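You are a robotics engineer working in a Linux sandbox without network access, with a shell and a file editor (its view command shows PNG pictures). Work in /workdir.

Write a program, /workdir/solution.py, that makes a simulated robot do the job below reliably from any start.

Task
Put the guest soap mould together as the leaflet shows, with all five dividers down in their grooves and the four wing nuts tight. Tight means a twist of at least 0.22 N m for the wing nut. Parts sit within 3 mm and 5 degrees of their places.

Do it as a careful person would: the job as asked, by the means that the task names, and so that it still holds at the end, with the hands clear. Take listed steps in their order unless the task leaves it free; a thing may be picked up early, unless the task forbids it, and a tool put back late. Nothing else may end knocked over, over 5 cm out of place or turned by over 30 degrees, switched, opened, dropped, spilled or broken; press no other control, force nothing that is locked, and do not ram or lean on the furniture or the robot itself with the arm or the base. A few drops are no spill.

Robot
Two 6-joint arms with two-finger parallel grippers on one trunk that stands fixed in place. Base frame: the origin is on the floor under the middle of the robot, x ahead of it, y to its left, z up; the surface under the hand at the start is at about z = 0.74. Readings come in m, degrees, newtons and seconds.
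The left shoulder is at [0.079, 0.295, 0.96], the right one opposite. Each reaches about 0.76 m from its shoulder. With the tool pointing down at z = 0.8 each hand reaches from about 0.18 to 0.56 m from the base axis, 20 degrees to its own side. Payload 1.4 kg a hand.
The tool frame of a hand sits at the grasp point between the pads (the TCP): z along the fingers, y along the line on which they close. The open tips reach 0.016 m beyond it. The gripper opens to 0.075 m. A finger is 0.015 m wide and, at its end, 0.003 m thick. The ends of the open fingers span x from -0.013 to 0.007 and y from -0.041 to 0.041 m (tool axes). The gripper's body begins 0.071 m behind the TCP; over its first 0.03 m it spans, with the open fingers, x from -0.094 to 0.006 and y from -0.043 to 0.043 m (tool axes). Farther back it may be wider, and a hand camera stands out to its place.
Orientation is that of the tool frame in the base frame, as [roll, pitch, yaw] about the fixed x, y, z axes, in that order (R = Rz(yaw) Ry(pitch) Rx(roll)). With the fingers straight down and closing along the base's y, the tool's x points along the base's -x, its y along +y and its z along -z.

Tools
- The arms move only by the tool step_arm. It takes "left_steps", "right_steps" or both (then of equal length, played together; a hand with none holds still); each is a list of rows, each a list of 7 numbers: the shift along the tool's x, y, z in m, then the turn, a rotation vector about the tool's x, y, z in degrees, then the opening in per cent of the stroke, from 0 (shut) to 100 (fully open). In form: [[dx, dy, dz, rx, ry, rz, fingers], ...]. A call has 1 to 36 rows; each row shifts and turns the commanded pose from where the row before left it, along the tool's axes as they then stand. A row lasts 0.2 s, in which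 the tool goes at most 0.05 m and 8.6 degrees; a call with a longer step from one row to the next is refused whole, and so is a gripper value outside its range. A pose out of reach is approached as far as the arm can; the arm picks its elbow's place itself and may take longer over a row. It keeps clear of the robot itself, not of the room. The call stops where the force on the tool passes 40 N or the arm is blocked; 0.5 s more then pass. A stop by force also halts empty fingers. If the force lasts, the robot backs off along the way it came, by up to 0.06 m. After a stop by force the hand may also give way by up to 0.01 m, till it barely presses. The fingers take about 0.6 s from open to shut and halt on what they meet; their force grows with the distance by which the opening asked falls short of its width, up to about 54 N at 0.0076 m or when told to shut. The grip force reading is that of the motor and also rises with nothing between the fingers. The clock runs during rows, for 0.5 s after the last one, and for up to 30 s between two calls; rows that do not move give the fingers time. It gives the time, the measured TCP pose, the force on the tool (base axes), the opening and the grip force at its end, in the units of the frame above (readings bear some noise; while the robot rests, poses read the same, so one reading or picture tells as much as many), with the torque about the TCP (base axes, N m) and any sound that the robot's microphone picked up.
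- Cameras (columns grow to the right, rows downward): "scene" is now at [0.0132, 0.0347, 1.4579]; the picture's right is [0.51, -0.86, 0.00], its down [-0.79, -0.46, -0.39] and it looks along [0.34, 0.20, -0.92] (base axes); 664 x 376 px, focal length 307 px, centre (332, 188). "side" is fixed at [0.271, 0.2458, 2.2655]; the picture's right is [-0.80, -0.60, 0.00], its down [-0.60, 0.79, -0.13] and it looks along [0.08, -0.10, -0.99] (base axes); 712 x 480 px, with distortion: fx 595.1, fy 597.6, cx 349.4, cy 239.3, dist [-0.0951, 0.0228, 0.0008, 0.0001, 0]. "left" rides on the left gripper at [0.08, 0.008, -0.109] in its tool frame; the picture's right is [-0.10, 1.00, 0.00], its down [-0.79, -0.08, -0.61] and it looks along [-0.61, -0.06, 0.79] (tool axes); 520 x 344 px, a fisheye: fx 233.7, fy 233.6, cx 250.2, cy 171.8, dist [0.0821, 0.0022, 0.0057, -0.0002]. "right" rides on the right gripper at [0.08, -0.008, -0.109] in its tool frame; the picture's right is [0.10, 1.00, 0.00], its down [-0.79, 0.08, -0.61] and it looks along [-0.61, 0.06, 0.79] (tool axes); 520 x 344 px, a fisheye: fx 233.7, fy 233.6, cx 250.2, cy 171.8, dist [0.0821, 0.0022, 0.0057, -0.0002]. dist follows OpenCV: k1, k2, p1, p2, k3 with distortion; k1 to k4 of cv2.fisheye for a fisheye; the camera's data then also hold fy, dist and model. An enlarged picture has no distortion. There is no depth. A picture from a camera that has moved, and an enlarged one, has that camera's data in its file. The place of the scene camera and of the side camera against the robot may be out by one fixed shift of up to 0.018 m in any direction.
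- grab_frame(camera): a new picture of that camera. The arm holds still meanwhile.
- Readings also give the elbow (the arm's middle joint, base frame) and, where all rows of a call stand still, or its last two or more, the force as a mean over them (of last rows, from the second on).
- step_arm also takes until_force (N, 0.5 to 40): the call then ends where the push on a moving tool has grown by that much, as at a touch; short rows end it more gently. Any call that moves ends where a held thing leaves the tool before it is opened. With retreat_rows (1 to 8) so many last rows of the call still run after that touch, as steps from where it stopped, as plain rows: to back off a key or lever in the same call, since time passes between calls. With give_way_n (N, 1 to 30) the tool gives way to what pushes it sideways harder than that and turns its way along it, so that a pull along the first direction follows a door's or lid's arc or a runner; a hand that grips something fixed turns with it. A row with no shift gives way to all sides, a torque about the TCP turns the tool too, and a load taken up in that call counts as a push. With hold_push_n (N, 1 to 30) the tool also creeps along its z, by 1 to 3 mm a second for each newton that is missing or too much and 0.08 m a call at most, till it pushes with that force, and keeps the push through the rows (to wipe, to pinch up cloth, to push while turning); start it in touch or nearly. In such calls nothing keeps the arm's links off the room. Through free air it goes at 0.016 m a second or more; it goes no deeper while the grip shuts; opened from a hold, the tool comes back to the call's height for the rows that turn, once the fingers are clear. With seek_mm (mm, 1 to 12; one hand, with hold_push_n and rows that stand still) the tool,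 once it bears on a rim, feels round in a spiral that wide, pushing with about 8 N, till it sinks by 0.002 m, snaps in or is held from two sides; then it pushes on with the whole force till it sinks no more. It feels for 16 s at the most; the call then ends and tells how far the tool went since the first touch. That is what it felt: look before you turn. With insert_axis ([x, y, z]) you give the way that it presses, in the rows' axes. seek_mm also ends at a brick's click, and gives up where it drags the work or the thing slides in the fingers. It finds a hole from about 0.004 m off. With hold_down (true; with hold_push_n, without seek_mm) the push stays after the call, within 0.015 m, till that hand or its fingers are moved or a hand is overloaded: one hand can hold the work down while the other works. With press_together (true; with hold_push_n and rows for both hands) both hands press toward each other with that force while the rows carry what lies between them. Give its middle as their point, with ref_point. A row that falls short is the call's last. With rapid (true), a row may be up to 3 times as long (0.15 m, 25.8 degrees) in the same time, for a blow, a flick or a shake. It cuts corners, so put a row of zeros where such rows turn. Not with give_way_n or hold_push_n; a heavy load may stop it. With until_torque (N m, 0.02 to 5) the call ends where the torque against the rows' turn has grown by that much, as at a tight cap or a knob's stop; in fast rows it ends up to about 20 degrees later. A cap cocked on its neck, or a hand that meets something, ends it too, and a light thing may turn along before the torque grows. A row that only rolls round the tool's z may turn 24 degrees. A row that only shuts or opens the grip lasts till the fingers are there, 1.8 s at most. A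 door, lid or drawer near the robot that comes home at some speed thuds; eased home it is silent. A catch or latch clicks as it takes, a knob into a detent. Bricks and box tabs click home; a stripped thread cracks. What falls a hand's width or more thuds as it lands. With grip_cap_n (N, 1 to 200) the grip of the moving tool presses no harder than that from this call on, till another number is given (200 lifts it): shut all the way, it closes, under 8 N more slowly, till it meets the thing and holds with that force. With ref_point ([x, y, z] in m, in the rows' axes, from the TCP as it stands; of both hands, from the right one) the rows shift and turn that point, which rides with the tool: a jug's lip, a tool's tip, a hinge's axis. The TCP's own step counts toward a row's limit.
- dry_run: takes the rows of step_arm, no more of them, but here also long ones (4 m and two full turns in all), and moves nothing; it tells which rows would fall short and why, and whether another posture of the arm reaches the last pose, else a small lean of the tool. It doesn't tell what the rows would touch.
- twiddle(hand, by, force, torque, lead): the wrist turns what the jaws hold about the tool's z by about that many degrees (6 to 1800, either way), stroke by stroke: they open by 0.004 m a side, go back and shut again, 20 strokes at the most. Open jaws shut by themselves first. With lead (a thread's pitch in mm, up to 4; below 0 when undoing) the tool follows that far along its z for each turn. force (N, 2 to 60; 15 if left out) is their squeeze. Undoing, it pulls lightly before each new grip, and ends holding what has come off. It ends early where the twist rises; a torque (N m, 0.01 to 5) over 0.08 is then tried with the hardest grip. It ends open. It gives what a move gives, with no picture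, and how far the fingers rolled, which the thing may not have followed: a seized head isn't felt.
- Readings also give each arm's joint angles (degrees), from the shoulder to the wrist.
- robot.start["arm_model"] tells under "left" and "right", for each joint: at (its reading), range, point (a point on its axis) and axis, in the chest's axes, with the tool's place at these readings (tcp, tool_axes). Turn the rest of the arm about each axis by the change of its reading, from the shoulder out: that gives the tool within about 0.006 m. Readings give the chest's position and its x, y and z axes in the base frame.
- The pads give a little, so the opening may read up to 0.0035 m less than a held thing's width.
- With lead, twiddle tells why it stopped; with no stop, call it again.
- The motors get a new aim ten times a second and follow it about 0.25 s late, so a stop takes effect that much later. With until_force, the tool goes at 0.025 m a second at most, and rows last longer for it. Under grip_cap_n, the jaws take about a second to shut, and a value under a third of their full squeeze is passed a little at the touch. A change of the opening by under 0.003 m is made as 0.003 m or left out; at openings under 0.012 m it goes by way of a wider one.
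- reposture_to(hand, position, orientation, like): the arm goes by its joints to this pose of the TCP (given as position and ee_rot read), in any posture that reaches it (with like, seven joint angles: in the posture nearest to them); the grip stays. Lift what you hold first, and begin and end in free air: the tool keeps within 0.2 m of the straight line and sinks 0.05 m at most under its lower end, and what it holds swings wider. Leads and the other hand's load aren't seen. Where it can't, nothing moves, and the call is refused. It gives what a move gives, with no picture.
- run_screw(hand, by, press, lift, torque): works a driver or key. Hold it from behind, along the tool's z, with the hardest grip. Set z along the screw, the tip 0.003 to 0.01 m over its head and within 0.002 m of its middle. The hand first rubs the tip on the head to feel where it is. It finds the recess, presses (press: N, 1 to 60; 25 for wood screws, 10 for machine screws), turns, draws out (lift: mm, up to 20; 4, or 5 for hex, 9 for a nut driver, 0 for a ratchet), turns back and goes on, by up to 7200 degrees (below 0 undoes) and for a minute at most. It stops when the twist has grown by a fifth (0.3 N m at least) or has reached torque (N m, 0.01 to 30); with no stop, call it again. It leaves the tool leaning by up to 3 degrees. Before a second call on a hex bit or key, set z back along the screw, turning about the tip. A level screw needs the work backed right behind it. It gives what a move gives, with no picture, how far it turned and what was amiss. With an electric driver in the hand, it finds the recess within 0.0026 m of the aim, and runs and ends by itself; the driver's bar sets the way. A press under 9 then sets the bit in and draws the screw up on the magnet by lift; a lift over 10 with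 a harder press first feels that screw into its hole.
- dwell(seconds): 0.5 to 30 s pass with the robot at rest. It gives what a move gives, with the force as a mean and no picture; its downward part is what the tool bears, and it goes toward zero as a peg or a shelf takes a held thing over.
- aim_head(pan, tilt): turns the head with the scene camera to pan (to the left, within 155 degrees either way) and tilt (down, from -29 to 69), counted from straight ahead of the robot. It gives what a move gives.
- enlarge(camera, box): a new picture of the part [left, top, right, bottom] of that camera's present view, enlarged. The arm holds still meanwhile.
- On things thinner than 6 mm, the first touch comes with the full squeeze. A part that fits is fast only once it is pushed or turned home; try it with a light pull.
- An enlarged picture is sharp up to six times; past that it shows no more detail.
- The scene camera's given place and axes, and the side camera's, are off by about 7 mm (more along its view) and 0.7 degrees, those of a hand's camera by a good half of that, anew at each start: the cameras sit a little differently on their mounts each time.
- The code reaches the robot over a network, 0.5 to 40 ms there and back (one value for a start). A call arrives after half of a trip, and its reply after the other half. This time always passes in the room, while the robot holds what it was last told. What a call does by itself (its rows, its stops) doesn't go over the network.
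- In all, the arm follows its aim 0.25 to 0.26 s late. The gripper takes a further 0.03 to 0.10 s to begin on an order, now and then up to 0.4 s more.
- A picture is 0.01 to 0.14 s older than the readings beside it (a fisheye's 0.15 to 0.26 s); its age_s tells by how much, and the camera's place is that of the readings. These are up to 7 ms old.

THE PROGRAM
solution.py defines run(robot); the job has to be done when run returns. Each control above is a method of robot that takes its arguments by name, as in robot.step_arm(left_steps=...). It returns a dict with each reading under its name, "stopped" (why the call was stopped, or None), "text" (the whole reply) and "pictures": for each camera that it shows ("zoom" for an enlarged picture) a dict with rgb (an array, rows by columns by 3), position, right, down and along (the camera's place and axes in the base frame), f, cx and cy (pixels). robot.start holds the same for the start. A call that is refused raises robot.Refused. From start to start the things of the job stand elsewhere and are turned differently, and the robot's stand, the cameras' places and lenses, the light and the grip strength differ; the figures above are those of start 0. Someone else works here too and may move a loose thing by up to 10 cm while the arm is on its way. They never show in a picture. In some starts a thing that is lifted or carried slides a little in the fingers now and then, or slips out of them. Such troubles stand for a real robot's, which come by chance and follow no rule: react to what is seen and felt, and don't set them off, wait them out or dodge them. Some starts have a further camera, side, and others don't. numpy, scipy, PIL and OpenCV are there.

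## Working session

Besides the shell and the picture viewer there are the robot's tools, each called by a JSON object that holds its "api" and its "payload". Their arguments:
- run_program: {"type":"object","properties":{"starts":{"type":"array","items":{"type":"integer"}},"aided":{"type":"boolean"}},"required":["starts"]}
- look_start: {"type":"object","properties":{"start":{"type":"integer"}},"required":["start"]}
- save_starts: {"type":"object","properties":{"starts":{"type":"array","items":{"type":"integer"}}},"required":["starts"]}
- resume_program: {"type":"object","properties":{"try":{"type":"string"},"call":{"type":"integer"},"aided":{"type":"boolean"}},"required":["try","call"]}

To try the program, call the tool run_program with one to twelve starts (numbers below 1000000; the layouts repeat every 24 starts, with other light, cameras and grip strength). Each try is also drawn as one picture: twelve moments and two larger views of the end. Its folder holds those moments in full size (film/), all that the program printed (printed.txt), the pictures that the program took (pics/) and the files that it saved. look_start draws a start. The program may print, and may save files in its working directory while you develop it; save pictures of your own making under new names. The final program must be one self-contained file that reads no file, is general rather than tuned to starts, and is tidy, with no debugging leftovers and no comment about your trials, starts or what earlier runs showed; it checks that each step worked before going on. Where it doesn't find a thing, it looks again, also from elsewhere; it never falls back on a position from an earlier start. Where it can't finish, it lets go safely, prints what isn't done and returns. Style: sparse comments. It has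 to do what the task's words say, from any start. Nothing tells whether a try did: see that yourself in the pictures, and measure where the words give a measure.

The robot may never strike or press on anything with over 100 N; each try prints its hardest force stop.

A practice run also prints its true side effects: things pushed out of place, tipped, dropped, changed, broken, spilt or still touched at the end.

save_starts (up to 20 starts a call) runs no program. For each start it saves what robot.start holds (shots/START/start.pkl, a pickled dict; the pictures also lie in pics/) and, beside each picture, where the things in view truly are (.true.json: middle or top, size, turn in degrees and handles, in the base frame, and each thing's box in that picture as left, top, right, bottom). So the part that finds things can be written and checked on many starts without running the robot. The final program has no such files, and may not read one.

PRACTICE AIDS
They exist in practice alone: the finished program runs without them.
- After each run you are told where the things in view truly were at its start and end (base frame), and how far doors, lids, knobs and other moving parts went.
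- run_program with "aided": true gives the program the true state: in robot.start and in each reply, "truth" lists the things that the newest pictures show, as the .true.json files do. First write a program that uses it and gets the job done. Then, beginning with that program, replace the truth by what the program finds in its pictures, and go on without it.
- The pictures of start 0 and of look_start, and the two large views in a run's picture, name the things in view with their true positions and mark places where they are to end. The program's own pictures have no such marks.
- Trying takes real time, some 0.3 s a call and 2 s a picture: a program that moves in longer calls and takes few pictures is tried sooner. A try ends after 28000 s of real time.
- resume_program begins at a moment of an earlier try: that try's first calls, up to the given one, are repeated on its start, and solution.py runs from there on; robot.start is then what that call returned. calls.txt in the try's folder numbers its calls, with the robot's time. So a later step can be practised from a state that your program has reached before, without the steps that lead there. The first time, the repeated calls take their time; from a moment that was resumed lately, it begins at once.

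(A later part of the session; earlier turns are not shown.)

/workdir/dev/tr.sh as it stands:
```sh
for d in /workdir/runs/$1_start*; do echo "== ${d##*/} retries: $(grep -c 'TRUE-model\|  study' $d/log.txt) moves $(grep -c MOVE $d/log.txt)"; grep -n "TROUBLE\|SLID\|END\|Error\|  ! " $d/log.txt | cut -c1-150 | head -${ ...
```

{"api": "run_program", "payload": {"starts": [71,75,87,89,49,54,55,57], "aided": true}}

```text
start 71: the program ran to its end; ended at 1594 s after 801 calls; force stops 0; side effects: none; picture: runs/036_start71/film.png
truly, at the start (base frame, m): mould base middle [0.556, 0.091, 0.783], turned -87.0 degrees; long mould wall middle [0.432, 0.26, 0.761], turned 179.0 degrees; short mould wall middle [0.468, 0.415, 0.761], turned 15.0 degrees; clamp bar middle [0.302, 0.116, 0.747], turned -88.0 degrees; long mould wall middle [0.485, 0.307, 0.761], turned 180.0 degrees; short mould wall middle [0.687, 0.399, 0.761], turned -117.0 degrees; clamp bar middle [0.389, 0.138, 0.747], turned -89.0 degrees; long divider middle [0.534, -0.09, 0.771], turned 3.0 degrees; long divider middle [0.536, -0.125, 0.771], turned 3.0 degrees; short divider middle [0.538, -0.16, 0.771], turned 3.0 degrees; short divider middle [0.54, -0.195, 0.771], turned 3.0 degrees; short divider middle [0.542, -0.23, 0.771], turned 3.0 degrees; wing nut middle [0.35, -0.097, 0.749], turned 142.0 degrees; wing nut middle [0.414, -0.051, 0.749], turned 174.0 degrees; wing nut middle [0.352, -0.189, 0.749], turned 146.0 degrees; wing nut middle [0.25, 0.111, 0.749], turned -106.0 degrees
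truly, at the end (base frame, m): mould base middle [0.37, 0.073, 0.783], turned -84.0 degrees; long mould wall middle [0.298, 0.065, 0.781], turned -84.0 degrees; short mould wall middle [0.38, -0.018, 0.781], turned 6.0 degrees; clamp bar middle [0.359, 0.179, 0.809], turned 6.0 degrees; long mould wall middle [0.442, 0.079, 0.781], turned 96.0 degrees; short mould wall middle [0.362, 0.163, 0.781], turned -174.0 degrees; clamp bar middle [0.382, -0.035, 0.809], turned -174.0 degrees; long divider middle [0.392, 0.074, 0.785], turned 96.0 degrees; long divider middle [0.349, 0.07, 0.785], turned 96.0 degrees; short divider middle [0.371, 0.072, 0.785], turned 6.0 degrees; short divider middle [0.366, 0.115, 0.785], turned 6.0 degrees; short divider middle [0.375, 0.029, 0.785], turned 6.0 degrees; wing nut middle [0.453, -0.027, 0.826], turned 42.0 degrees; wing nut middle [0.309, -0.042, 0.826], turned 87.0 degrees; wing nut middle [0.43, 0.188, 0.826], turned -154.0 degrees; wing nut middle [0.287, 0.173, 0.826], turned 0.0 degrees

start 75: the program ran to its end; ended at 1743 s after 863 calls; force stops 0; side effects: none; picture: runs/036_start75/film.png
truly, at the start (base frame, m): mould base middle [0.539, 0.166, 0.783], turned -85.0 degrees; long mould wall middle [0.507, 0.356, 0.761], turned 7.0 degrees; short mould wall middle [0.296, 0.401, 0.761], turned 95.0 degrees; clamp bar middle [0.282, 0.173, 0.747], turned -81.0 degrees; long mould wall middle [0.485, 0.407, 0.761], turned 180.0 degrees; short mould wall middle [0.389, 0.497, 0.761], turned -147.0 degrees; clamp bar middle [0.372, 0.183, 0.747], turned -88.0 degrees; long divider middle [0.552, -0.016, 0.771], turned 4.0 degrees; long divider middle [0.554, -0.051, 0.771], turned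 4.0 degrees; short divider middle [0.556, -0.085, 0.771], turned 4.0 degrees; short divider middle [0.559, -0.12, 0.771], turned 4.0 degrees; short divider middle [0.561, -0.155, 0.771], turned 4.0 degrees; wing nut middle [0.31, -0.149, 0.749], turned -130.0 degrees; wing nut middle [0.267, -0.022, 0.749], turned 165.0 degrees; wing nut middle [0.365, -0.027, 0.749], turned -93.0 degrees; wing nut middle [0.386, -0.159, 0.749], turned 76.0 degrees
truly, at the end (base frame, m): mould base middle [0.375, 0.126, 0.783], turned -83.0 degrees; long mould wall middle [0.304, 0.117, 0.781], turned -83.0 degrees; short mould wall middle [0.387, 0.035, 0.781], turned 7.0 degrees; clamp bar middle [0.388, 0.018, 0.809], turned 7.0 degrees; long mould wall middle [0.448, 0.134, 0.781], turned 97.0 degrees; short mould wall middle [0.365, 0.216, 0.781], turned -173.0 degrees; clamp bar middle [0.363, 0.233, 0.809], turned 7.0 degrees; long divider middle [0.397, 0.128, 0.785], turned -83.0 degrees; long divider middle [0.355, 0.123, 0.785], turned 97.0 degrees; short divider middle [0.371, 0.169, 0.785], turned 7.0 degrees; short divider middle [0.376, 0.126, 0.785], turned 7.0 degrees; short divider middle [0.381, 0.083, 0.785], turned 7.0 degrees; wing nut middle [0.291, 0.225, 0.826], turned -130.0 degrees; wing nut middle [0.317, 0.01, 0.826], turned 168.0 degrees; wing nut middle [0.434, 0.242, 0.826], turned -5.0 degrees; wing nut middle [0.46, 0.028, 0.826], turned -177.0 degrees

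start 87: the program ran to its end; ended at 1562 s after 787 calls; force stops 0; side effects: none; picture: runs/036_start87/film.png
truly, at the start (base frame, m): mould base middle [0.565, 0.134, 0.783], turned -180.0 degrees; long mould wall middle [0.617, 0.39, 0.761], turned 3.0 degrees; short mould wall middle [0.441, 0.465, 0.761], turned 74.0 degrees; clamp bar middle [0.338, 0.131, 0.747], turned 91.0 degrees; long mould wall middle [0.333, 0.432, 0.761], turned -75.0 degrees; short mould wall middle [0.586, 0.457, 0.761], turned -152.0 degrees; clamp bar middle [0.405, 0.255, 0.747], turned -91.0 degrees; long divider middle [0.551, -0.009, 0.771], turned -10.0 degrees; long divider middle [0.545, -0.043, 0.771], turned -10.0 degrees; short divider middle [0.539, -0.078, 0.771], turned -10.0 degrees; short divider middle [0.533, -0.112, 0.771], turned -10.0 degrees; short divider middle [0.527, -0.147, 0.771], turned -10.0 degrees; wing nut middle [0.402, -0.113, 0.749], turned 15.0 degrees; wing nut middle [0.324, -0.116, 0.749], turned 44.0 degrees; wing nut middle [0.355, -0.019, 0.749], turned 91.0 degrees; wing nut middle [0.328, 0.256, 0.749], turned 76.0 degrees
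truly, at the end (base frame, m): mould base middle [0.424, 0.215, 0.783], turned 179.0 degrees; long mould wall middle [0.425, 0.288, 0.781], turned 179.0 degrees; short mould wall middle [0.333, 0.215, 0.781], turned -91.0 degrees; clamp bar middle [0.532, 0.214, 0.809], turned 89.0 degrees; long mould wall middle [0.423, 0.142, 0.781], turned -1.0 degrees; short mould wall middle [0.515, 0.215, 0.781], turned 89.0 degrees; clamp bar middle [0.315, 0.215, 0.809], turned 90.0 degrees; long divider middle [0.424, 0.194, 0.785], turned 0.0 degrees; long divider middle [0.424, 0.236, 0.785], turned 0.0 degrees; short divider middle [0.423, 0.215, 0.785], turned -91.0 degrees; short divider middle [0.467, 0.215, 0.785], turned -91.0 degrees; short divider middle [0.381, 0.215, 0.785], turned 89.0 degrees; wing nut middle [0.533, 0.286, 0.826], turned 40.0 degrees; wing nut middle [0.531, 0.142, 0.826], turned 14.0 degrees; wing nut middle [0.315, 0.144, 0.826], turned 85.0 degrees; wing nut middle [0.317, 0.288, 0.826], turned 45.0 degrees

start 89: the program ran to its end; ended at 1638 s after 800 calls; force stops 0; side effects: none; picture: runs/036_start89/film.png
truly, at the start (base frame, m): mould base middle [0.626, 0.081, 0.783], turned -82.0 degrees; long mould wall middle [0.561, 0.258, 0.761], turned 173.0 degrees; short mould wall middle [0.465, 0.363, 0.761], turned 180.0 degrees; clamp bar middle [0.381, 0.204, 0.747], turned -86.0 degrees; long mould wall middle [0.561, 0.32, 0.761], turned -178.0 degrees; short mould wall middle [0.533, 0.431, 0.761], turned -14.0 degrees; clamp bar middle [0.447, 0.127, 0.747], turned -86.0 degrees; long divider middle [0.557, -0.122, 0.771], turned 18.0 degrees; long divider middle [0.568, -0.155, 0.771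], turned 18.0 degrees; short divider middle [0.579, -0.189, 0.771], turned 18.0 degrees; short divider middle [0.59, -0.222, 0.771], turned 18.0 degrees; short divider middle [0.601, -0.255, 0.771], turned 18.0 degrees; wing nut middle [0.401, -0.178, 0.749], turned 178.0 degrees; wing nut middle [0.441, -0.259, 0.749], turned 94.0 degrees; wing nut middle [0.403, -0.003, 0.749], turned 36.0 degrees; wing nut middle [0.387, -0.105, 0.749], turned -114.0 degrees
truly, at the end (base frame, m): mould base middle [0.449, 0.041, 0.783], turned -93.0 degrees; long mould wall middle [0.522, 0.037, 0.781], turned 87.0 degrees; short mould wall middle [0.454, 0.132, 0.781], turned 177.0 degrees; clamp bar middle [0.445, -0.067, 0.809], turned -3.0 degrees; long mould wall middle [0.377, 0.045, 0.781], turned -93.0 degrees; short mould wall middle [0.445, -0.05, 0.781], turned -3.0 degrees; clamp bar middle [0.453, 0.148, 0.809], turned -3.0 degrees; long divider middle [0.428, 0.042, 0.785], turned 87.0 degrees; long divider middle [0.471, 0.04, 0.785], turned 87.0 degrees; short divider middle [0.447, -0.002, 0.785], turned -3.0 degrees; short divider middle [0.449, 0.041, 0.785], turned -3.0 degrees; short divider middle [0.451, 0.084, 0.785], turned -3.0 degrees; wing nut middle [0.526, 0.146, 0.826], turned 17.0 degrees; wing nut middle [0.516, -0.07, 0.826], turned 68.0 degrees; wing nut middle [0.382, 0.152, 0.826], turned -171.0 degrees; wing nut middle [0.373, -0.063, 0.826], turned -101.0 degrees

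start 49: the program ran to its end; ended at 1713 s after 874 calls; force stops 0; side effects: none; picture: runs/036_start49/film.png
truly, at the start (base frame, m): mould base middle [0.564, 0.087, 0.783], turned 92.0 degrees; long mould wall middle [0.42, 0.265, 0.761], turned -178.0 degrees; short mould wall middle [0.335, 0.435, 0.761], turned -73.0 degrees; clamp bar middle [0.33, 0.109, 0.747], turned 99.0 degrees; long mould wall middle [0.535, 0.307, 0.761], turned 180.0 degrees; short mould wall middle [0.672, 0.401, 0.761], turned -88.0 degrees; clamp bar middle [0.407, 0.132, 0.747], turned -77.0 degrees; long divider middle [0.539, -0.121, 0.771], turned 2.0 degrees; long divider middle [0.54, -0.156, 0.771], turned 2.0 degrees; short divider middle [0.541, -0.191, 0.771], turned 2.0 degrees; short divider middle [0.542, -0.226, 0.771], turned 2.0 degrees; short divider middle [0.543, -0.261, 0.771], turned 2.0 degrees; wing nut middle [0.431, -0.076, 0.749], turned -50.0 degrees; wing nut middle [0.357, -0.051, 0.749], turned 69.0 degrees; wing nut middle [0.71, -0.075, 0.749], turned -23.0 degrees; wing nut middle [0.386, -0.199, 0.749], turned -77.0 degrees
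truly, at the end (base frame, m): mould base middle [0.404, 0.04, 0.783], turned 92.0 degrees; long mould wall middle [0.477, 0.041, 0.781], turned 92.0 degrees; short mould wall middle [0.408, -0.052, 0.781], turned 2.0 degrees; clamp bar middle [0.4, 0.148, 0.809], turned -178.0 degrees; long mould wall middle [0.332, 0.038, 0.781], turned -88.0 degrees; short mould wall middle [0.401, 0.13, 0.781], turned -178.0 degrees; clamp bar middle [0.408, -0.068, 0.809], turned 2.0 degrees; long divider middle [0.426, 0.04, 0.785], turned 92.0 degrees; long divider middle [0.383, 0.039, 0.785], turned 92.0 degrees; short divider middle [0.406, -0.004, 0.785], turned 2.0 degrees; short divider middle [0.404, 0.039, 0.785], turned 2.0 degrees; short divider middle [0.403, 0.083, 0.785], turned 2.0 degrees; wing nut middle [0.473, 0.15, 0.826], turned 23.0 degrees; wing nut middle [0.336, -0.07, 0.826], turned 70.0 degrees; wing nut middle [0.329, 0.145, 0.826], turned 12.0 degrees; wing nut middle [0.48, -0.066, 0.826], turned -121.0 degrees
truly, parts that move: pink mailer right front ear turns from 90 (shut) to 0 (open) degrees: -0 at the start, -0 to -0 on the way, -0 at the end

start 54: the program ran to its end; ended at 1545 s after 755 calls; force stops 0; side effects: none; picture: runs/036_start54/film.png
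truly, at the start (base frame, m): mould base middle [0.531, 0.187, 0.783], turned -88.0 degrees; long mould wall middle [0.427, 0.367, 0.761], turned 4.0 degrees; short mould wall middle [0.376, 0.513, 0.761], turned -177.0 degrees; clamp bar middle [0.338, 0.218, 0.747], turned -102.0 degrees; long mould wall middle [0.481, 0.427, 0.761], turned 175.0 degrees; short mould wall middle [0.66, 0.21, 0.761], turned 97.0 degrees; clamp bar middle [0.405, 0.194, 0.747], turned -88.0 degrees; long divider middle [0.594, -0.01, 0.771], turned -6.0 degrees; long divider middle [0.59, -0.044, 0.771], turned -6.0 degrees; short divider middle [0.587, -0.079, 0.771], turned -6.0 degrees; short divider middle [0.583, -0.114, 0.771], turned -6.0 degrees; short divider middle [0.58, -0.149, 0.771], turned -6.0 degrees; wing nut middle [0.326, 0.012, 0.749], turned 153.0 degrees; wing nut middle [0.319, -0.089, 0.749], turned 74.0 degrees; wing nut middle [0.355, -0.087, 0.749], turned -93.0 degrees; wing nut middle [0.387, 0.003, 0.749], turned 73.0 degrees
truly, at the end (base frame, m): mould base middle [0.396, 0.129, 0.783], turned -83.0 degrees; long mould wall middle [0.324, 0.12, 0.781], turned -83.0 degrees; short mould wall middle [0.386, 0.219, 0.781], turned -173.0 degrees; clamp bar middle [0.41, 0.022, 0.809], turned -173.0 degrees; long mould wall middle [0.468, 0.137, 0.781], turned 97.0 degrees; short mould wall middle [0.408, 0.038, 0.781], turned 7.0 degrees; clamp bar middle [0.383, 0.236, 0.809], turned 7.0 degrees; long divider middle [0.418, 0.131, 0.785], turned -83.0 degrees; long divider middle [0.376, 0.126, 0.785], turned 97.0 degrees; short divider middle [0.392, 0.171, 0.785], turned 7.0 degrees; short divider middle [0.402, 0.086, 0.785], turned 7.0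 degrees; short divider middle [0.397, 0.129, 0.785], turned 7.0 degrees; wing nut middle [0.338, 0.013, 0.826], turned 89.0 degrees; wing nut middle [0.455, 0.245, 0.826], turned -150.0 degrees; wing nut middle [0.312, 0.228, 0.826], turned 16.0 degrees; wing nut middle [0.481, 0.031, 0.826], turned -176.0 degrees

start 55: the program ran to its end; ended at 1480 s after 768 calls; force stops 0; side effects: none; picture: runs/036_start55/film.png
truly, at the start (base frame, m): mould base middle [0.588, 0.244, 0.783], turned 90.0 degrees; long mould wall middle [0.546, 0.411, 0.761], turned -174.0 degrees; short mould wall middle [0.468, 0.612, 0.761], turned 8.0 degrees; clamp bar middle [0.386, 0.194, 0.747], turned -140.0 degrees; long mould wall middle [0.528, 0.496, 0.761], turned 174.0 degrees; short mould wall middle [0.375, 0.558, 0.761], turned 0.0 degrees; clamp bar middle [0.34, 0.421, 0.747], turned -84.0 degrees; long divider middle [0.544, 0.081, 0.771], turned 2.0 degrees; long divider middle [0.545, 0.046, 0.771], turned 2.0 degrees; short divider middle [0.546, 0.011, 0.771], turned 2.0 degrees; short divider middle [0.547, -0.024, 0.771], turned 2.0 degrees; short divider middle [0.548, -0.059, 0.771], turned 2.0 degrees; wing nut middle [0.36, 0.025, 0.749], turned -158.0 degrees; wing nut middle [0.411, -0.099, 0.749], turned 36.0 degrees; wing nut middle [0.379, -0.041, 0.749], turned 96.0 degrees; wing nut middle [0.342, -0.111, 0.749], turned 21.0 degrees
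truly, at the end (base frame, m): mould base middle [0.469, 0.243, 0.783], turned 90.0 degrees; long mould wall middle [0.397, 0.242, 0.781], turned -90.0 degrees; short mould wall middle [0.47, 0.334, 0.781], turned -179.0 degrees; clamp bar middle [0.468, 0.135, 0.809], turned -180.0 degrees; long mould wall middle [0.542, 0.244, 0.781], turned 90.0 degrees; short mould wall middle [0.47, 0.152, 0.781], turned 1.0 degrees; clamp bar middle [0.468, 0.351, 0.809], turned -180.0 degrees; long divider middle [0.491, 0.243, 0.785], turned -90.0 degrees; long divider middle [0.448, 0.243, 0.785], turned -90.0 degrees; short divider middle [0.47, 0.243, 0.785], turned 1.0 degrees; short divider middle [0.469, 0.2, 0.785], turned 1.0 degrees; short divider middle [0.469, 0.286, 0.785], turned 1.0 degrees; wing nut middle [0.397, 0.351, 0.826], turned -132.0 degrees; wing nut middle [0.541, 0.136, 0.826], turned -166.0 degrees; wing nut middle [0.397, 0.135, 0.826], turned -166.0 degrees; wing nut middle [0.541, 0.352, 0.826], turned 47.0 degrees

start 57: the program ran to its end; ended at 1615 s after 820 calls; force stops 0; side effects: none; picture: runs/036_start57/film.png
truly, at the start (base frame, m): mould base middle [0.531, 0.077, 0.783], turned -91.0 degrees; long mould wall middle [0.515, 0.251, 0.761], turned -180.0 degrees; short mould wall middle [0.343, 0.408, 0.761], turned 61.0 degrees; clamp bar middle [0.273, 0.0, 0.747], turned -90.0 degrees; long mould wall middle [0.512, 0.29, 0.761], turned -179.0 degrees; short mould wall middle [0.463, 0.407, 0.761], turned -25.0 degrees; clamp bar middle [0.373, 0.136, 0.747], turned -85.0 degrees; long divider middle [0.5, -0.079, 0.771], turned -1.0 degrees; long divider middle [0.5, -0.114, 0.771], turned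 -1.0 degrees; short divider middle [0.499, -0.149, 0.771], turned -1.0 degrees; short divider middle [0.499, -0.184, 0.771], turned -1.0 degrees; short divider middle [0.498, -0.219, 0.771], turned -1.0 degrees; wing nut middle [0.296, -0.119, 0.749], turned 157.0 degrees; wing nut middle [0.278, -0.202, 0.749], turned -163.0 degrees; wing nut middle [0.332, -0.057, 0.749], turned 151.0 degrees; wing nut middle [0.727, -0.108, 0.749], turned 9.0 degrees
truly, at the end (base frame, m): mould base middle [0.352, 0.075, 0.783], turned -92.0 degrees; long mould wall middle [0.279, 0.079, 0.781], turned -92.0 degrees; short mould wall middle [0.356, 0.166, 0.781], turned 177.0 degrees; clamp bar middle [0.348, -0.032, 0.809], turned 178.0 degrees; long mould wall middle [0.424, 0.072, 0.781], turned 88.0 degrees; short mould wall middle [0.349, -0.016, 0.781], turned -3.0 degrees; clamp bar middle [0.356, 0.183, 0.809], turned -2.0 degrees; long divider middle [0.331, 0.076, 0.785], turned 88.0 degrees; long divider middle [0.374, 0.074, 0.785], turned 88.0 degrees; short divider middle [0.351, 0.032, 0.785], turned -3.0 degrees; short divider middle [0.352, 0.075, 0.785], turned -3.0 degrees; short divider middle [0.354, 0.118, 0.785], turned -3.0 degrees; wing nut middle [0.428, 0.18, 0.826], turned 43.0 degrees; wing nut middle [0.275, -0.03, 0.826], turned -102.0 degrees; wing nut middle [0.419, -0.036, 0.826], turned 79.0 degrees; wing nut middle [0.284, 0.186, 0.826], turned -171.0 degrees
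```

```bash
cd /workdir && cp -r src src_036 && bash dev/tr.sh 036 12 | cut -c1-170; grep -h "^ *[0-9. ]*END\|END" runs/036_*/log.txt | cut -c1-100; grep -h "search" runs/036_*/log.txt | awk '{print $NF}' | sort -n | tr '\n' ' ' | cut -c1-900
```

```text
== 036_start49 retries: 50 moves 23
215: 603  278   SLID [-1.68  0.   -6.03  0.    2.    0.  ]
264: 744  331   SLID [  4.78   0.    -9.96  -0.   -10.    -0.  ]
673:2497  772 TROUBLE the wing nut is not where it was
753:2931  874 END {}
== 036_start54 retries: 44 moves 22
48: 185   63 TROUBLE the clamp bar is not where it was
160: 479  207   SLID [-0.  0. -6.  0.  0.  0.]
233: 647  283   SLID [ 0.  0. -4.  0.  0.  0.]
661:2505  755 END {}
== 036_start55 retries: 40 moves 21
35: 144   40 TROUBLE the clamp bar is not where it was
73: 250   92 TROUBLE the base is not where it was
659:2529  768 END {}
== 036_start57 retries: 46 moves 22
63: 226   79 TROUBLE the wing nut is not where it was
180: 543  245   SLID [ 0.  0. -4.  0.  0.  0.]
707:2648  820 END {}
== 036_start71 retries: 44 moves 22
70: 233   90   ! step_arm stopped in row 1 (left hand): the held thing left the tool; the commanded pose is now the measured one
71: 233   90 TROUBLE the wing nut slipped out
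206: 603  268   SLID [-0.36  0.   -2.98  0.   -2.    0.  ]
305: 896  373   SLID [-1.06 -0.   -3.47 -0.    2.   -0.  ]
698:2674  801 END {}
== 036_start75 retries: 48 moves 21
167: 500  216   SLID [ 0.68 -0.   -3.03 -0.   -2.   -0.  ]
376:1324  439 TROUBLE the short divider does not go in
459:1682  536 TROUBLE the fingers do not get round the wing nut
460:1694  540 TROUBLE the right arm does not follow
650:2560  758 TROUBLE the fingers do not get round the wing nut
651:2562  760   ! step_arm stopped in row 1 (right hand): the arm was blocked (arm near the robot's body); the commanded pose is now the measured one
652:2562  760 TROUBLE stopped in row 1 (right hand): the arm was blocked (arm near the robot's body); the commanded pose is now the measured one
735:2995  863 END {}
== 036_start87 retries: 46 moves 20
285: 821  346   SLID [-1.02  0.   -5.94 -0.    2.    0.  ]
673:2715  787 END {}
== 036_start89 retries: 42 moves 21
686:2593  800 END {}
2931  874 END {}
2505  755 END {}
2529  768 END {}
2648  820 END {}
2674  801 END {}
2995  863 END {}
2715  787 END {}
2593  800 END {}
0.03 0.09 0.09 0.10 0.18 0.29 0.29 0.29 0.29 0.30 0.30 0.30 0.30 0.30 0.30 0.30 0.31 0.31 0.31 0.31 0.32 0.33 0.33 0.33 0.33 0.33 0.33 0.34 0.34 0.34 0.34 0.34 0.34 0.35 0.35 0.35 0.35 0.35 0.35 0.35 0.35 0.35 0.35 0.35 0.36 0.36 0.36 0.36 0.36 0.36 0.36 0.36 0.36 0.36 0.36 0.36 0.36 0.36 0.36 0.36 0.36 0.36 0.36 0.37 0.37 0.37 0.37 0.37 0.37 0.37 0.37 0.38 0.38 0.38 0.38 0.38 0.38 0.38 0.38 0.38 0.38 0.38 0.38 0.39 0.39 0.39 0.39 0.39 0.39 0.39 0.40 0.40 0.40 0.41 0.41 0.41 0.41 0.41 0.41 0.42 0.42 0.42 0.43 0.44 0.44 0.45 0.45 0.45 0.45 0.45 0.45 0.46 0.46 0.46 0.46 0.46 0.46 0.47 0.47 0.47 0.47 0.47 0.47 0.47 0.47 0.47 0.47 0.47 0.47 0.48 0.48 0.48 0.49 0.49 0.49 0.49 0.49 0.50 0.50 0.51 0.51 0.51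 0.52 0.52 0.53 0.53 0.54 0.54 0.55 0.55 0.57 
```

View /workdir/runs/036_start57/film.png

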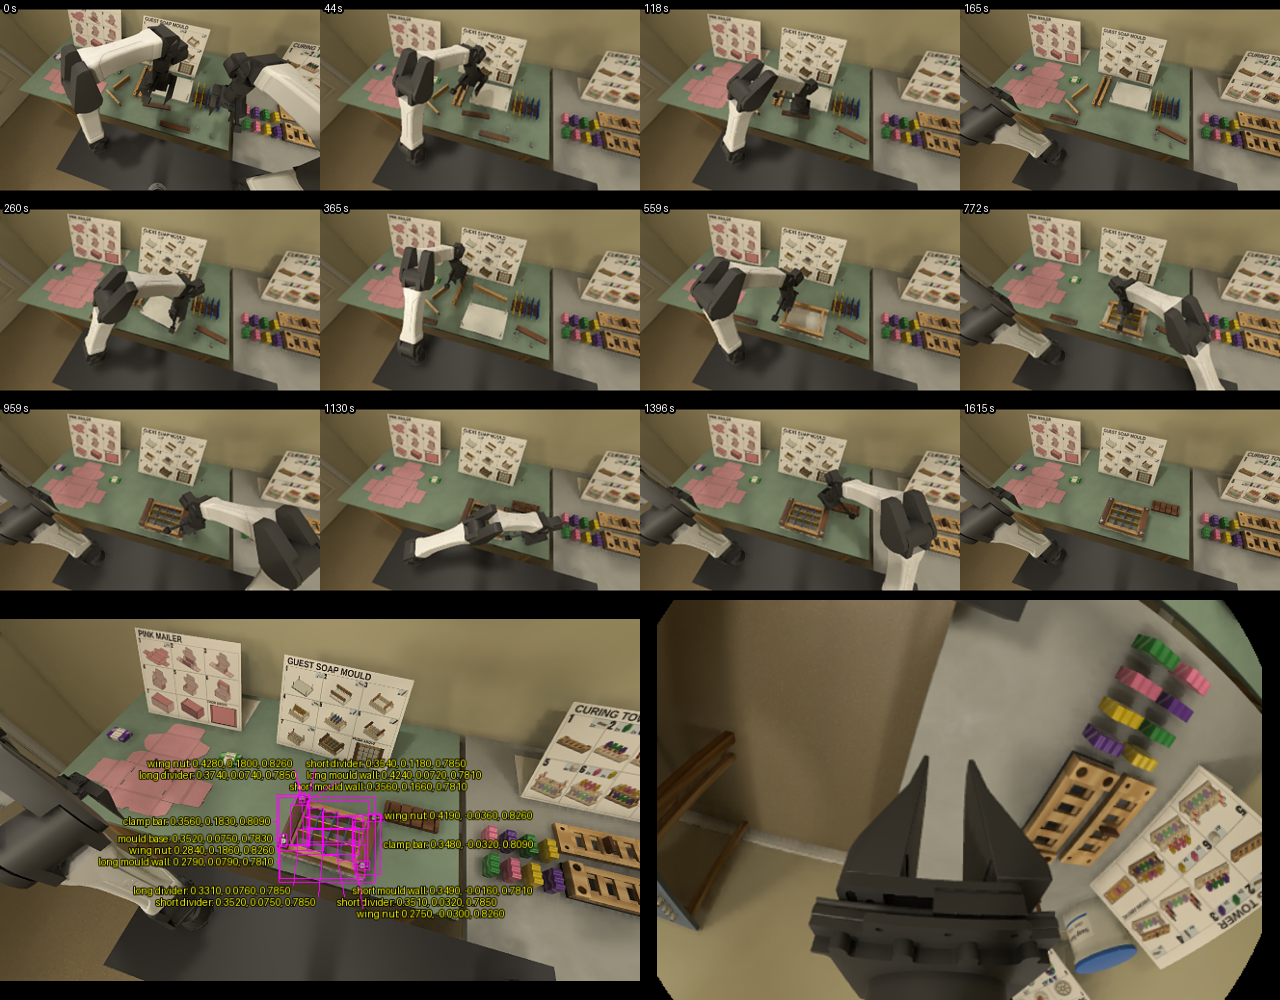

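```bash
cd /workdir && sed -n '352,380p;448,468p;640,660p' runs/036_start75/log.txt | cut -c1-220
```

```text
1171  416   study [0. 0. 0.] across 0.72/44
1171  416   TRUE-model blue before [-1.6  0.5  1.3  2.5  0.7  4.   5. ] after [-1.8  0.5  1.4  2.6  0.7  4.   5. ]
1171  416   confirm base 0.83/767 across 0.47/73
1175  417   dipped [-11.22  -0.18  -0.01  27.24  47.75] [-0.8 -2.4 -0.2]
1193  418   lowered [ 5.4   0.84  0.82 40.06 40.24] [1.6 4.  2.7]
1205  419   swept [ 4.43  1.93  2.26 39.45 38.  ] [0.4 1.9 2.2]
1218  424   . fit74 r [ 0.3 -0.   0.5  0.1 -0.1  0. ] ba:0.60/94 lo:0.98/196 lo:0.85/98 sh:0.90/44 sh:0.80/41 ba:0.97/60 ye:0.87/87 ye:0.78/38 bl:0.52/60 bl:0.70/65 bl:0.60/39
1218  424   .    held change [-0.   -0.01 -0.05  0.02  0.01 -0.03] sd [0.87 0.24 0.91 0.22 0.72 0.22] 0.52/60
1218  424   study [0. 0. 0.] across 0.77/47
1218  424   TRUE-model blue before [-0.9  0.4  1.4  1.8  0.3  5.   5.4] after [-0.9  0.4  1.4  1.9  0.3  5.   5.4]
1218  424   confirm base 0.80/702 across 0.56/86
1223  425   dipped [-10.2    1.01   0.78  34.93  55.86] [-1.8 -2.8 -0.4]
1230  426   shaken [-12.44   0.01  -0.51  24.39  47.1 ] [-2.5 -4.2 -0.5]
1251  427   lowered [ 4.28  0.87  0.3  39.3  40.54] [0.8 2.1 1. ]
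1265  428   swept [ 4.48 -0.42  0.54 38.96 37.6 ] [0.1 2.1 2. ]
1276  433   . fit75 r [-0.1 -0.2  0.   0.  -0.1  0. ] ba:0.67/54 lo:0.97/195 lo:0.80/119 sh:0.90/60 sh:0.89/49 ba:0.92/54 ye:0.89/135 ye:0.82/56 bl:0.66/76 bl:0.66/62 bl:0.62/41
1276  433   .    held change [ 0.02 -0.09 -0.08 -0.06  0.05 -0.05] sd [0.87 0.18 0.91 0.22 0.72 0.18] 0.66/76
1276  433   study [0. 0. 0.] across 0.77/49
1276  433   TRUE-model blue before [-1.4 -0.1  1.2  2.5  0.4  5.   5.1] after [-1.5 -0.   1.3  2.7  0.4  5.   5.2]
1276  433   confirm base 0.83/771 across 0.52/79
1281  434   dipped [-7.34  4.67  4.45 42.3  61.42] [-2.8 -2.4  2.5]
1288  435   shaken [-3.92  6.18  6.25 42.57 60.59] [0.1 0.8 2.6]
1307  436   lowered [10.9   8.11  7.95 51.26 48.1 ] [0.4 2.8 3.4]
1319  437   swept [11.2   7.43  8.71 52.8  47.64] [0.4 1.9 4.3]
1324  439 TROUBLE the short divider does not go in
1348  452   review base 0.7752212389380531
1348  452   review rack 0.9488636363636364
1352  452 STOCK [] [('bar', [0.352, -0.085]), ('bar', [0.32, 0.59]), ('nut', [0.328, -0.145]), ('nut', [0.405, -0.155]), ('nut', [0.286, -0.017]), ('nut', [0.453, -0.145])]
1378  456   . fit76 r [ 0.  -0.1 -0.   0.1 -0.  -0. ] ba:0.59/54 lo:0.98/203 lo:0.79/115 sh:0.87/55 sh:1.00/31 ba:0.93/57 ye:0.84/128 ye:0.78/42 bl:0.62/72 bl:0.70/64 bl:0.62/40
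1654  528   . fit90 r [0.6 0.7 0.8 0.1 0.1 0.1] ba:0.78/65 lo:0.87/104 ba:0.73/49 ye:1.00/22 nu:0.60/70 nu:0.49/86
1656  528   search 0.38
1662  528   search 0.38
1663  528   . fit91 r [ 0.1  0.  -0.  -0.  -0.  -0.1] ba:0.81/67 lo:0.87/103 ba:0.73/49 ye:1.00/27 nu:0.61/70 nu:0.70/134
1663  528   confirm nut 0.70/134 across 0.83/306
1674  531    reach [  1.39  25.99 -23.2    0.08  -0.3    8.48] [  1.71  19.38 -16.79  -0.1    0.17   8.8 ] [-1.  -0.5 -0.6]
1677  533   . fit92 r [-0.1 -0.1  0.   0.   0.  -0.1] ba:0.77/62 lo:0.84/101 ba:0.73/48 ye:1.00/20 nu:0.72/83 nu:0.69/130
1678  533   search 0.54
1678  533   . fit93 r [-0. -0.  0.  0.  0. -0.] ba:0.77/62 lo:0.84/100 ba:0.73/48 ye:1.00/20 nu:0.72/83 nu:0.69/131
1678  533   confirm nut 0.69/131 across 0.79/251
1682  536    reach [  1.78  19.78 -40.25  -0.06   0.2    9.02] [  1.79  19.09 -39.56   0.16   0.86   9.95] [ 0.9 -0.1 -0.2]
1682  536 TROUBLE the fingers do not get round the wing nut
1694  540 TROUBLE the right arm does not follow
1707  553   review base 0.7278810408921933
1707  553   review rack 0.9545454545454546
1711  553 STOCK [] [('nut', [0.328, -0.146]), ('nut', [0.405, -0.156]), ('nut', [0.286, -0.017]), ('nut', [0.453, -0.145])]
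1711  553 checkpoint
1717  553 MOVE nut>3 l c0.8 dx0 l0
1735  557   . fit94 l [ 0.8 -0.3  0.2 -0.  -0.2  0.2] ba:0.58/108 lo:0.90/27 ba:0.95/20 ra:0.89/48 ye:0.34/11 nu:0.78/185
1736  557   search 0.34
1741  557   search 0.34
2542  750   search 0.37
2545  750   search 0.37
2546  750   . fit125 r [-0.1 -0.   0.1  0.  -0.   0.1] ba:0.88/81 lo:0.87/95 ba:0.96/65 ba:1.00/16 ye:0.94/15 nu:0.66/93
2546  750   confirm nut 0.66/93 across 0.74/195
2553  753    reach [ 8.13 34.29 -9.23 -0.14 -0.45  8.28] [ 4.76 30.42 -4.12 -0.21 -0.07  8.77] [-0.2 -0.9 -0.2]
2555  755   . fit126 r [-0.   0.1  0.2  0.   0.   0.1] ba:0.90/79 lo:0.92/95 ba:0.93/57 nu:0.66/97
2556  755   search 0.53
2556  755   . fit127 r [-0.1 -0.  -0.  -0.   0.   0. ] ba:0.90/79 lo:0.91/94 ba:0.92/56 nu:0.66/98
2556  755   confirm nut 0.66/98 across 0.81/221
2560  758    reach [  4.87  30.63 -27.28  -0.14  -0.07  10.13] [  3.56  24.76 -21.55  -0.35   0.87  10.82] [ 0.  -0.6 -0.3]
2560  758 TROUBLE the fingers do not get round the wing nut
2562  760   ! step_arm stopped in row 1 (right hand): the arm was blocked (arm near the robot's body); the commanded pose is now the measured one
2562  760 TROUBLE stopped in row 1 (right hand): the arm was blocked (arm near the robot's body); the commanded pose is now the measured one
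2586  774   review base 0.7317518248175182
2586  774   review rack 0.9488636363636364
2587  774 STOCK [] [('nut', [0.286, -0.017])]
2587  774 checkpoint
2589  774 MOVE nut RELAY l c4.0 dx-1 l0
2608  779   . fit128 l [ 0.1 -0.3 -0.4 -0.2 -0.   0.3] ba:1.00/16 ba:0.95/79 ra:1.00/37 nu:0.86/219
2609  779   search 0.31
2613  779   search 0.31
```

```bash
cd /workdir && cat src/d_chain.py src/e_arm.py
```

```text
# ---------------------------------------------------------------- kinematics

def reading_pose(reply, hand):
    return pose(Rotation.from_euler("xyz", reply[hand + "_ee_rot"], degrees=True).as_matrix(), reply[hand + "_position"])


class Chain:
    """One arm's geometry. The angles are swing, shoulder, elbow (0 when straight), wrist pitch, wrist roll and twist."""

    def __init__(self, start, hand):
        model, used = start["arm_model"][hand], [0, 1, 3, 4, 5, 6]
        chest = np.array(start["chest position"])
        P, last = np.array(model["point"])[used] + chest, unit(np.array(model["axis"][6]))
        tool = pose(nearest_rotation(np.array(model["tool_axes"]).T), chest + model["tcp"])
        wrist = P[5] + last * ((P[4] - P[5]) @ last)
        self.root = np.r_[P[0, :2], P[1, 2]]
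        self.offset = np.linalg.norm(P[1, :2] - P[0, :2])
        self.links = np.linalg.norm(np.diff([P[1], P[2], P[3], wrist], axis=0), axis=1)
        self.hand = -apply(inv(tool), wrist) * (1, 0, 1)
        self.limits = np.radians(model["range"])[used]
        self.limits[1:4] += (self.angles(tool) - np.radians(model["at"])[used])[1:4, None]
        self.limits[[0, 4, 5]] -= self.limits[[0, 4, 5]].mean(1, keepdims=True)

    def frames(self, q):
        """The tool's pose, and a point and the axis of each joint."""
        out, side = np.array([np.cos(q[0]), np.sin(q[0]), 0]), np.array([-np.sin(q[0]), np.cos(q[0]), 0])
        pitch = np.cumsum(q[1:4])
        steps = self.links[:, None] * (np.outer(np.sin(pitch), out) + np.outer(np.cos(pitch), UP))
        P = np.cumsum(np.vstack([self.root, self.offset * out, steps, np.zeros(3)]), 0)
        W = rot(q[0] * UP) @ rot((0, pitch[2], 0))
        R = W @ rot((q[4], 0, 0)) @ rot(q[5] * UP)
        return pose(R, P[5] + R @ self.hand), P, np.array([UP, side, side, side, W[:, 0], R[:, 2]])

    def pose(self, q):
        return self.frames(q)[0]

    def solve(self, T):
        """The angles for any number of poses, and how much reach is left over in metres."""
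        R = T[..., :3, :3]
        wrist = T[..., :3, 3] - R @ self.hand - self.root
        swing = np.arctan2(wrist[..., 1], wrist[..., 0])
        c, s = np.cos(swing)[..., None], np.sin(swing)[..., None]
        out, side = c * R[..., 0, :] + s * R[..., 1, :], c * R[..., 1, :] - s * R[..., 0, :]
        pitch = np.arctan2(out[..., 2], R[..., 2, 2]) % (2 * np.pi)
        a, b, w = self.links
        r = np.hypot(wrist[..., 0], wrist[..., 1]) - self.offset - w * np.sin(pitch)
        z = wrist[..., 2] - w * np.cos(pitch)
        elbow = np.arccos(np.clip((r * r + z * z - a * a - b * b) / (2 * a * b), -1, 1))
        shoulder = np.arctan2(r, z) - np.arctan2(b * np.sin(elbow), a + b * np.cos(elbow))
        q = [swing, shoulder, elbow, pitch - shoulder - elbow, -np.arcsin(np.clip(side[..., 2], -1, 1)),
             np.arctan2(side[..., 0], side[..., 1])]
        return np.stack(q, -1), a + b - np.hypot(r, z)

    def angles(self, T):
        return self.solve(T)[0]


# ---------------------------------------------------------------- arms

FRICTION = np.array([0.28, 0.76, 0.55, 0.45, 0.42, 0.44]) * DEG
SWAY = FRICTION * (1, 1, -1, -1, 1, 1)
PLAY = np.array([0.17, 0.03, 0.03, 0.03, 0.08, 0.06]) * DEG
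FOLDED = np.array([180, 180, 145, 180, 180, 180]) * DEG
DRIFT = sigmas(4, 4, 4, 1, 1, 1)
DOWN = np.diag([-1.0, 1.0, -1.0, 1.0])


def line(start, end, step):
    gap = untwist(inv(start) @ end)
    n = int(max(np.linalg.norm(gap[:3]) / step, np.linalg.norm(gap[3:]) / (5 * DEG))) + 1
    return [blend(start, end, (i + 1) / n) for i in range(n)]


class Calibration:
    """A Kalman filter for the gap between the tool's reading and its true pose; its last six states are local."""

    SIGMAS = np.r_[np.array([0.7, 1, 1.5, 2, 1.5, 3.5, 0.1, 0.4, 0.8, 0.8]) * DEG, [0.006] * 6, 0.5 * PLAY[0],
                   sigmas(15, 15, 2, 0.15, 0.15, 0.8), sigmas(1, 1, 1, 0.5, 0.5, 0.5), sigmas(0.8, 0.8, 0.8, 0.2, 0.2, 0.2)]

    def __init__(self, chain):
        self.chain = chain
        self.state = np.zeros(len(self.SIGMAS))
        self.state[6:10] = np.array([0.04, 0.1, 0.7, 1.0]) * DEG
        self.state[16] = PLAY[0]
        self.cov = np.diag(self.SIGMAS ** 2)

    def features(self, q, slack):
        T, P, A = self.chain.frames(q)
        J = np.vstack([np.cross(A, T[:3, 3] - P).T, A.T])
        masses = np.array([(P[1] + P[2]) / 2, (P[2] + P[3]) / 2, P[4], apply(T, (-0.03, 0, -0.09))])
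        weights = np.outer([12, 9, 8, 7], -UP)
        load = [A[i] @ np.cross(masses - P[i], weights)[min(i - 1, 3):].sum(0) for i in range(1, 5)]
        base = np.eye(6)
        base[:3, 3:] = np.cross(np.eye(3), T[:3, 3] - P[0]).T
        world = np.hstack([J, J[:, 1:5] * load, J * (q - (0, 0.5, 1, 1.5, 0, 0)), J @ (slack / PLAY[0])[:, None], base])
        turned = np.kron(np.eye(2), T[:3, :3].T)
        return np.hstack([turned @ world, np.eye(6), turned])

    def gap(self, q, slack=np.zeros(6)):
        return self.features(q, slack) @ self.state

    def doubt(self, q, slack):
        H = self.features(q, slack)
        return H @ self.cov @ H.T

    def travel(self, distance):
        keep = np.ones(len(self.state))
        keep[-6:] = 0.96 * np.exp(-distance / 0.12)
        self.state *= keep
        self.cov = self.cov * np.outer(keep, keep) + np.diag((1 - keep ** 2) * self.SIGMAS ** 2)

    def learn(self, q, slack, change, doubt):
        H = self.features(q, slack)
        before = H @ self.cov @ H.T
        gain = self.cov @ H.T @ np.linalg.inv(before)
        self.state += gain @ change
        self.cov -= gain @ (before - doubt) @ gain.T


class Arm:
    def __init__(self, robot, hand):
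        self.robot, self.hand = robot, hand
        self.chain = Chain(robot.start, hand)
        self.calibration = Calibration(self.chain)
        self.aim = reading_pose(robot.start, hand)
        self.q = self.chain.angles(self.aim)
        self.slack = np.zeros(6)
        self.opening = STROKE
        self.tool = Node(self.aim)
        self.camera = Node(inv(self.aim) @ Picture(robot.start["pictures"][hand]).given, parent=self.tool)
        self.fingers = [Node(np.eye(4), FINGERS[side], self.tool) for side in (-1, 1)]
        self.bodies = self.fingers + [Node(np.eye(4), PALM, self.tool)]
        self.held, self.grasped = None, 0.0
        self.still = True
        self.note(robot.start, [])

    def note(self, reply, path):
        """Takes in a reply, and follows the play in the gears along the path that led to it."""
        q = self.chain.angles(reading_pose(reply, self.hand))
        motor, link = self.q, self.q + self.slack
        for aim in path:
            motor = np.clip(motor, aim - FRICTION, aim + FRICTION)
            link = np.clip(link, motor - PLAY, motor + PLAY)
        self.slack = np.clip(link - q, -PLAY, PLAY)
        self.calibration.travel(np.linalg.norm((q - self.q) * (0.4, 0.4, 0.3, 0.2, 0.2, 0.1)))
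        self.q, self.reply = q, reply
        self.width = reply[self.hand + "_gripper_width"]
        self.force = np.array(reply.get(self.hand + "_mean force", reply[self.hand + "_force"]))
        self.torque = np.array(reply[self.hand + "_torque"])
        self.tool.T = self.true_pose(q, self.slack)
        for side, node in zip((-1, 1), self.fingers):
            node.T = shift(y=side * (self.width + (1.0 * MM if self.held else 0)) / 2)

    def resume(self):
        """Makes the commanded pose the measured one."""
        self.aim = self.chain.pose(self.q)
        position, orientation, like = (list(self.reply[f"{self.hand}_{key}"]) for key in ("position", "ee_rot", "joint angles"))
        with suppress(self.robot.Refused):
            self.note(self.robot.reposture_to(hand=self.hand, position=position, orientation=orientation, like=like), [])

    def true_pose(self, q, slack=np.zeros(6)):
        return self.chain.pose(q) @ twist(self.calibration.gap(q, slack))

    def angles_for(self, T):
        q = self.chain.angles(T)
        for _ in range(2):
            q = self.chain.angles(T @ inv(twist(self.calibration.gap(q))))
        return q

    def effort(self, T):
        """A cost for any number of poses: small well inside the arm's range, infinite outside it."""
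        T = T.copy()
        T[..., :3, 3] -= self.calibration.state[17:20]
        q, spare = self.chain.solve(T)
        q = q - self.calibration.state[:6]
        spare = np.minimum(spare, self.chain.links[:2].sum() * (1 - np.cos(np.maximum(q[..., 2], 0) / 2)))
        room = np.minimum(q - self.chain.limits[:, 0], np.minimum(self.chain.limits[:, 1], FOLDED) - q).min(-1)
        cost = sum(weight * np.clip(1 - left, 0, 1) ** 2 for weight, left in ((1.5, spare / 0.035), (4, spare / 0.014), (1, room / (16 * DEG))))
        return np.where((spare > 0.005) & (room > 4 * DEG), cost, np.inf)

    def strides(self, q, goal, pace):
        step = untwist(inv(self.chain.pose(q)) @ self.chain.pose(goal))
        return max(np.linalg.norm(step[:3]) / (0.045 * pace), np.linalg.norm(step[3:]) / (8 * DEG * max(pace, 1)))

    def rows(self, path):
        rows = []
        for q in path:
            T = self.chain.pose(q)
            step = untwist(inv(self.aim) @ T)
            rows.append([*map(float, step[:3]), *map(float, step[3:] / DEG), float(100 * self.opening / STROKE)])
            self.aim = T
        return rows

    def run(self, path, **options):
        return play({self: path}, **options)

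    def wait(self, rows=2, **options):
        return self.run([self.chain.angles(self.aim)] * rows, **options)

    def jaws(self, opening):
        self.opening = opening
        return self.wait(3)

    def track(self, poses):
        """Joint aims that lead the joints' friction along these true poses."""
        path = np.array([self.q] + [self.angles_for(T) for T in poses])
        lead = np.zeros(6)
        aims = []
        for before, q in zip(path, path[1:]):
            lead = np.clip(lead + 4 * (q - before), -FRICTION, FRICTION)
            aims.append(q + lead)
        return aims

    def along(self, first, step, middle, last):
        """Goes straight to the first pose in short steps, through the middle ones, and straight on to the last."""
        return self.run(self.track(line(self.tool.T, first[0], step) + middle + line(middle[-1], last[0], step)))

    def glide(self, T, step=0.012, **options):
        return self.run(self.track(line(self.tool.T, T, step)), **options)

    def error(self, T):
        return untwist(inv(T) @ self.tool.T)

    def trim(self, T, gain):
        """In free air, part of what the tool misses its goal by is put down to a drift of the command."""
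        self.aim = self.aim @ twist(np.clip(self.error(T), -DRIFT, DRIFT) * np.repeat((gain, gain / 2.5), 3))

    def shake(self, T, size=2.2):
        """Sways the joints about the goal, less and less, which frees them of their friction."""
        goal = self.angles_for(T)
        return self.run([goal + SWAY * a * (-1) ** k for k, a in enumerate(np.linspace(size, 0.8, 8))] + [goal] * 2)

    def settle(self, T, within, tries=3):
        for _ in range(tries):
            if np.all(np.abs(self.error(T)) < within):
                return True
            self.shake(T)
            self.trim(T, 0.5)
        return np.all(np.abs(self.error(T)) < within)


def play(paths, **options):
    """Runs joint paths of equal length, one for each arm given; tells whether a torque limit ended them."""
    arms, pace = list(paths), 3 if options.get("rapid") else 1
    last = [arm.chain.angles(arm.aim) for arm in arms]
    fine = []
    for goals in zip(*paths.values()):
        n = 1
        while True:
            knots = [np.linspace(q, goal, n + 1) for q, goal in zip(last, goals)]
            if all(arm.strides(a, b, pace) <= 1 for arm, k in zip(arms, knots) for a, b in zip(k, k[1:])):
                break
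            n += 1 + n // 4
        fine += list(zip(*[k[1:] for k in knots]))
        last = goals
    for i in range(0, len(fine), 36):
        parts = list(zip(*fine[i:i + 36]))
        reply = arms[0].robot.step_arm(**{arm.hand + "_steps": arm.rows(p) for arm, p in zip(arms, parts)}, **options)
        for arm, p in zip(arms, parts):
            arm.note(reply, [] if reply["stopped"] else p)
            arm.still = len(p) > 1 and np.abs(p[-1] - p[-2]).max() < 1e-6
            if reply["stopped"]:
                arm.aim = arm.chain.pose(arm.q)
        why = reply["stopped"] or ""
        for arm in arms:
            if arm.held and arm.held.slot is None and ("left the tool" in why or arm.width < 0.4 * arm.grasped):
                part, arm.held = arm.held, None
                part.attach(None)
                part.lost = True
                raise Lost(f"the {part.shape.name} slipped out")
            if np.any(np.abs(untwist(inv(arm.aim) @ arm.chain.pose(arm.q))) > sigmas(45, 45, 45, 15, 15, 35)):
                arm.resume()
                raise Trouble(f"the {arm.hand} arm does not follow")
        if "torque grew" in why:
            return True
        if why:
            raise Trouble(why)
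    return False
```

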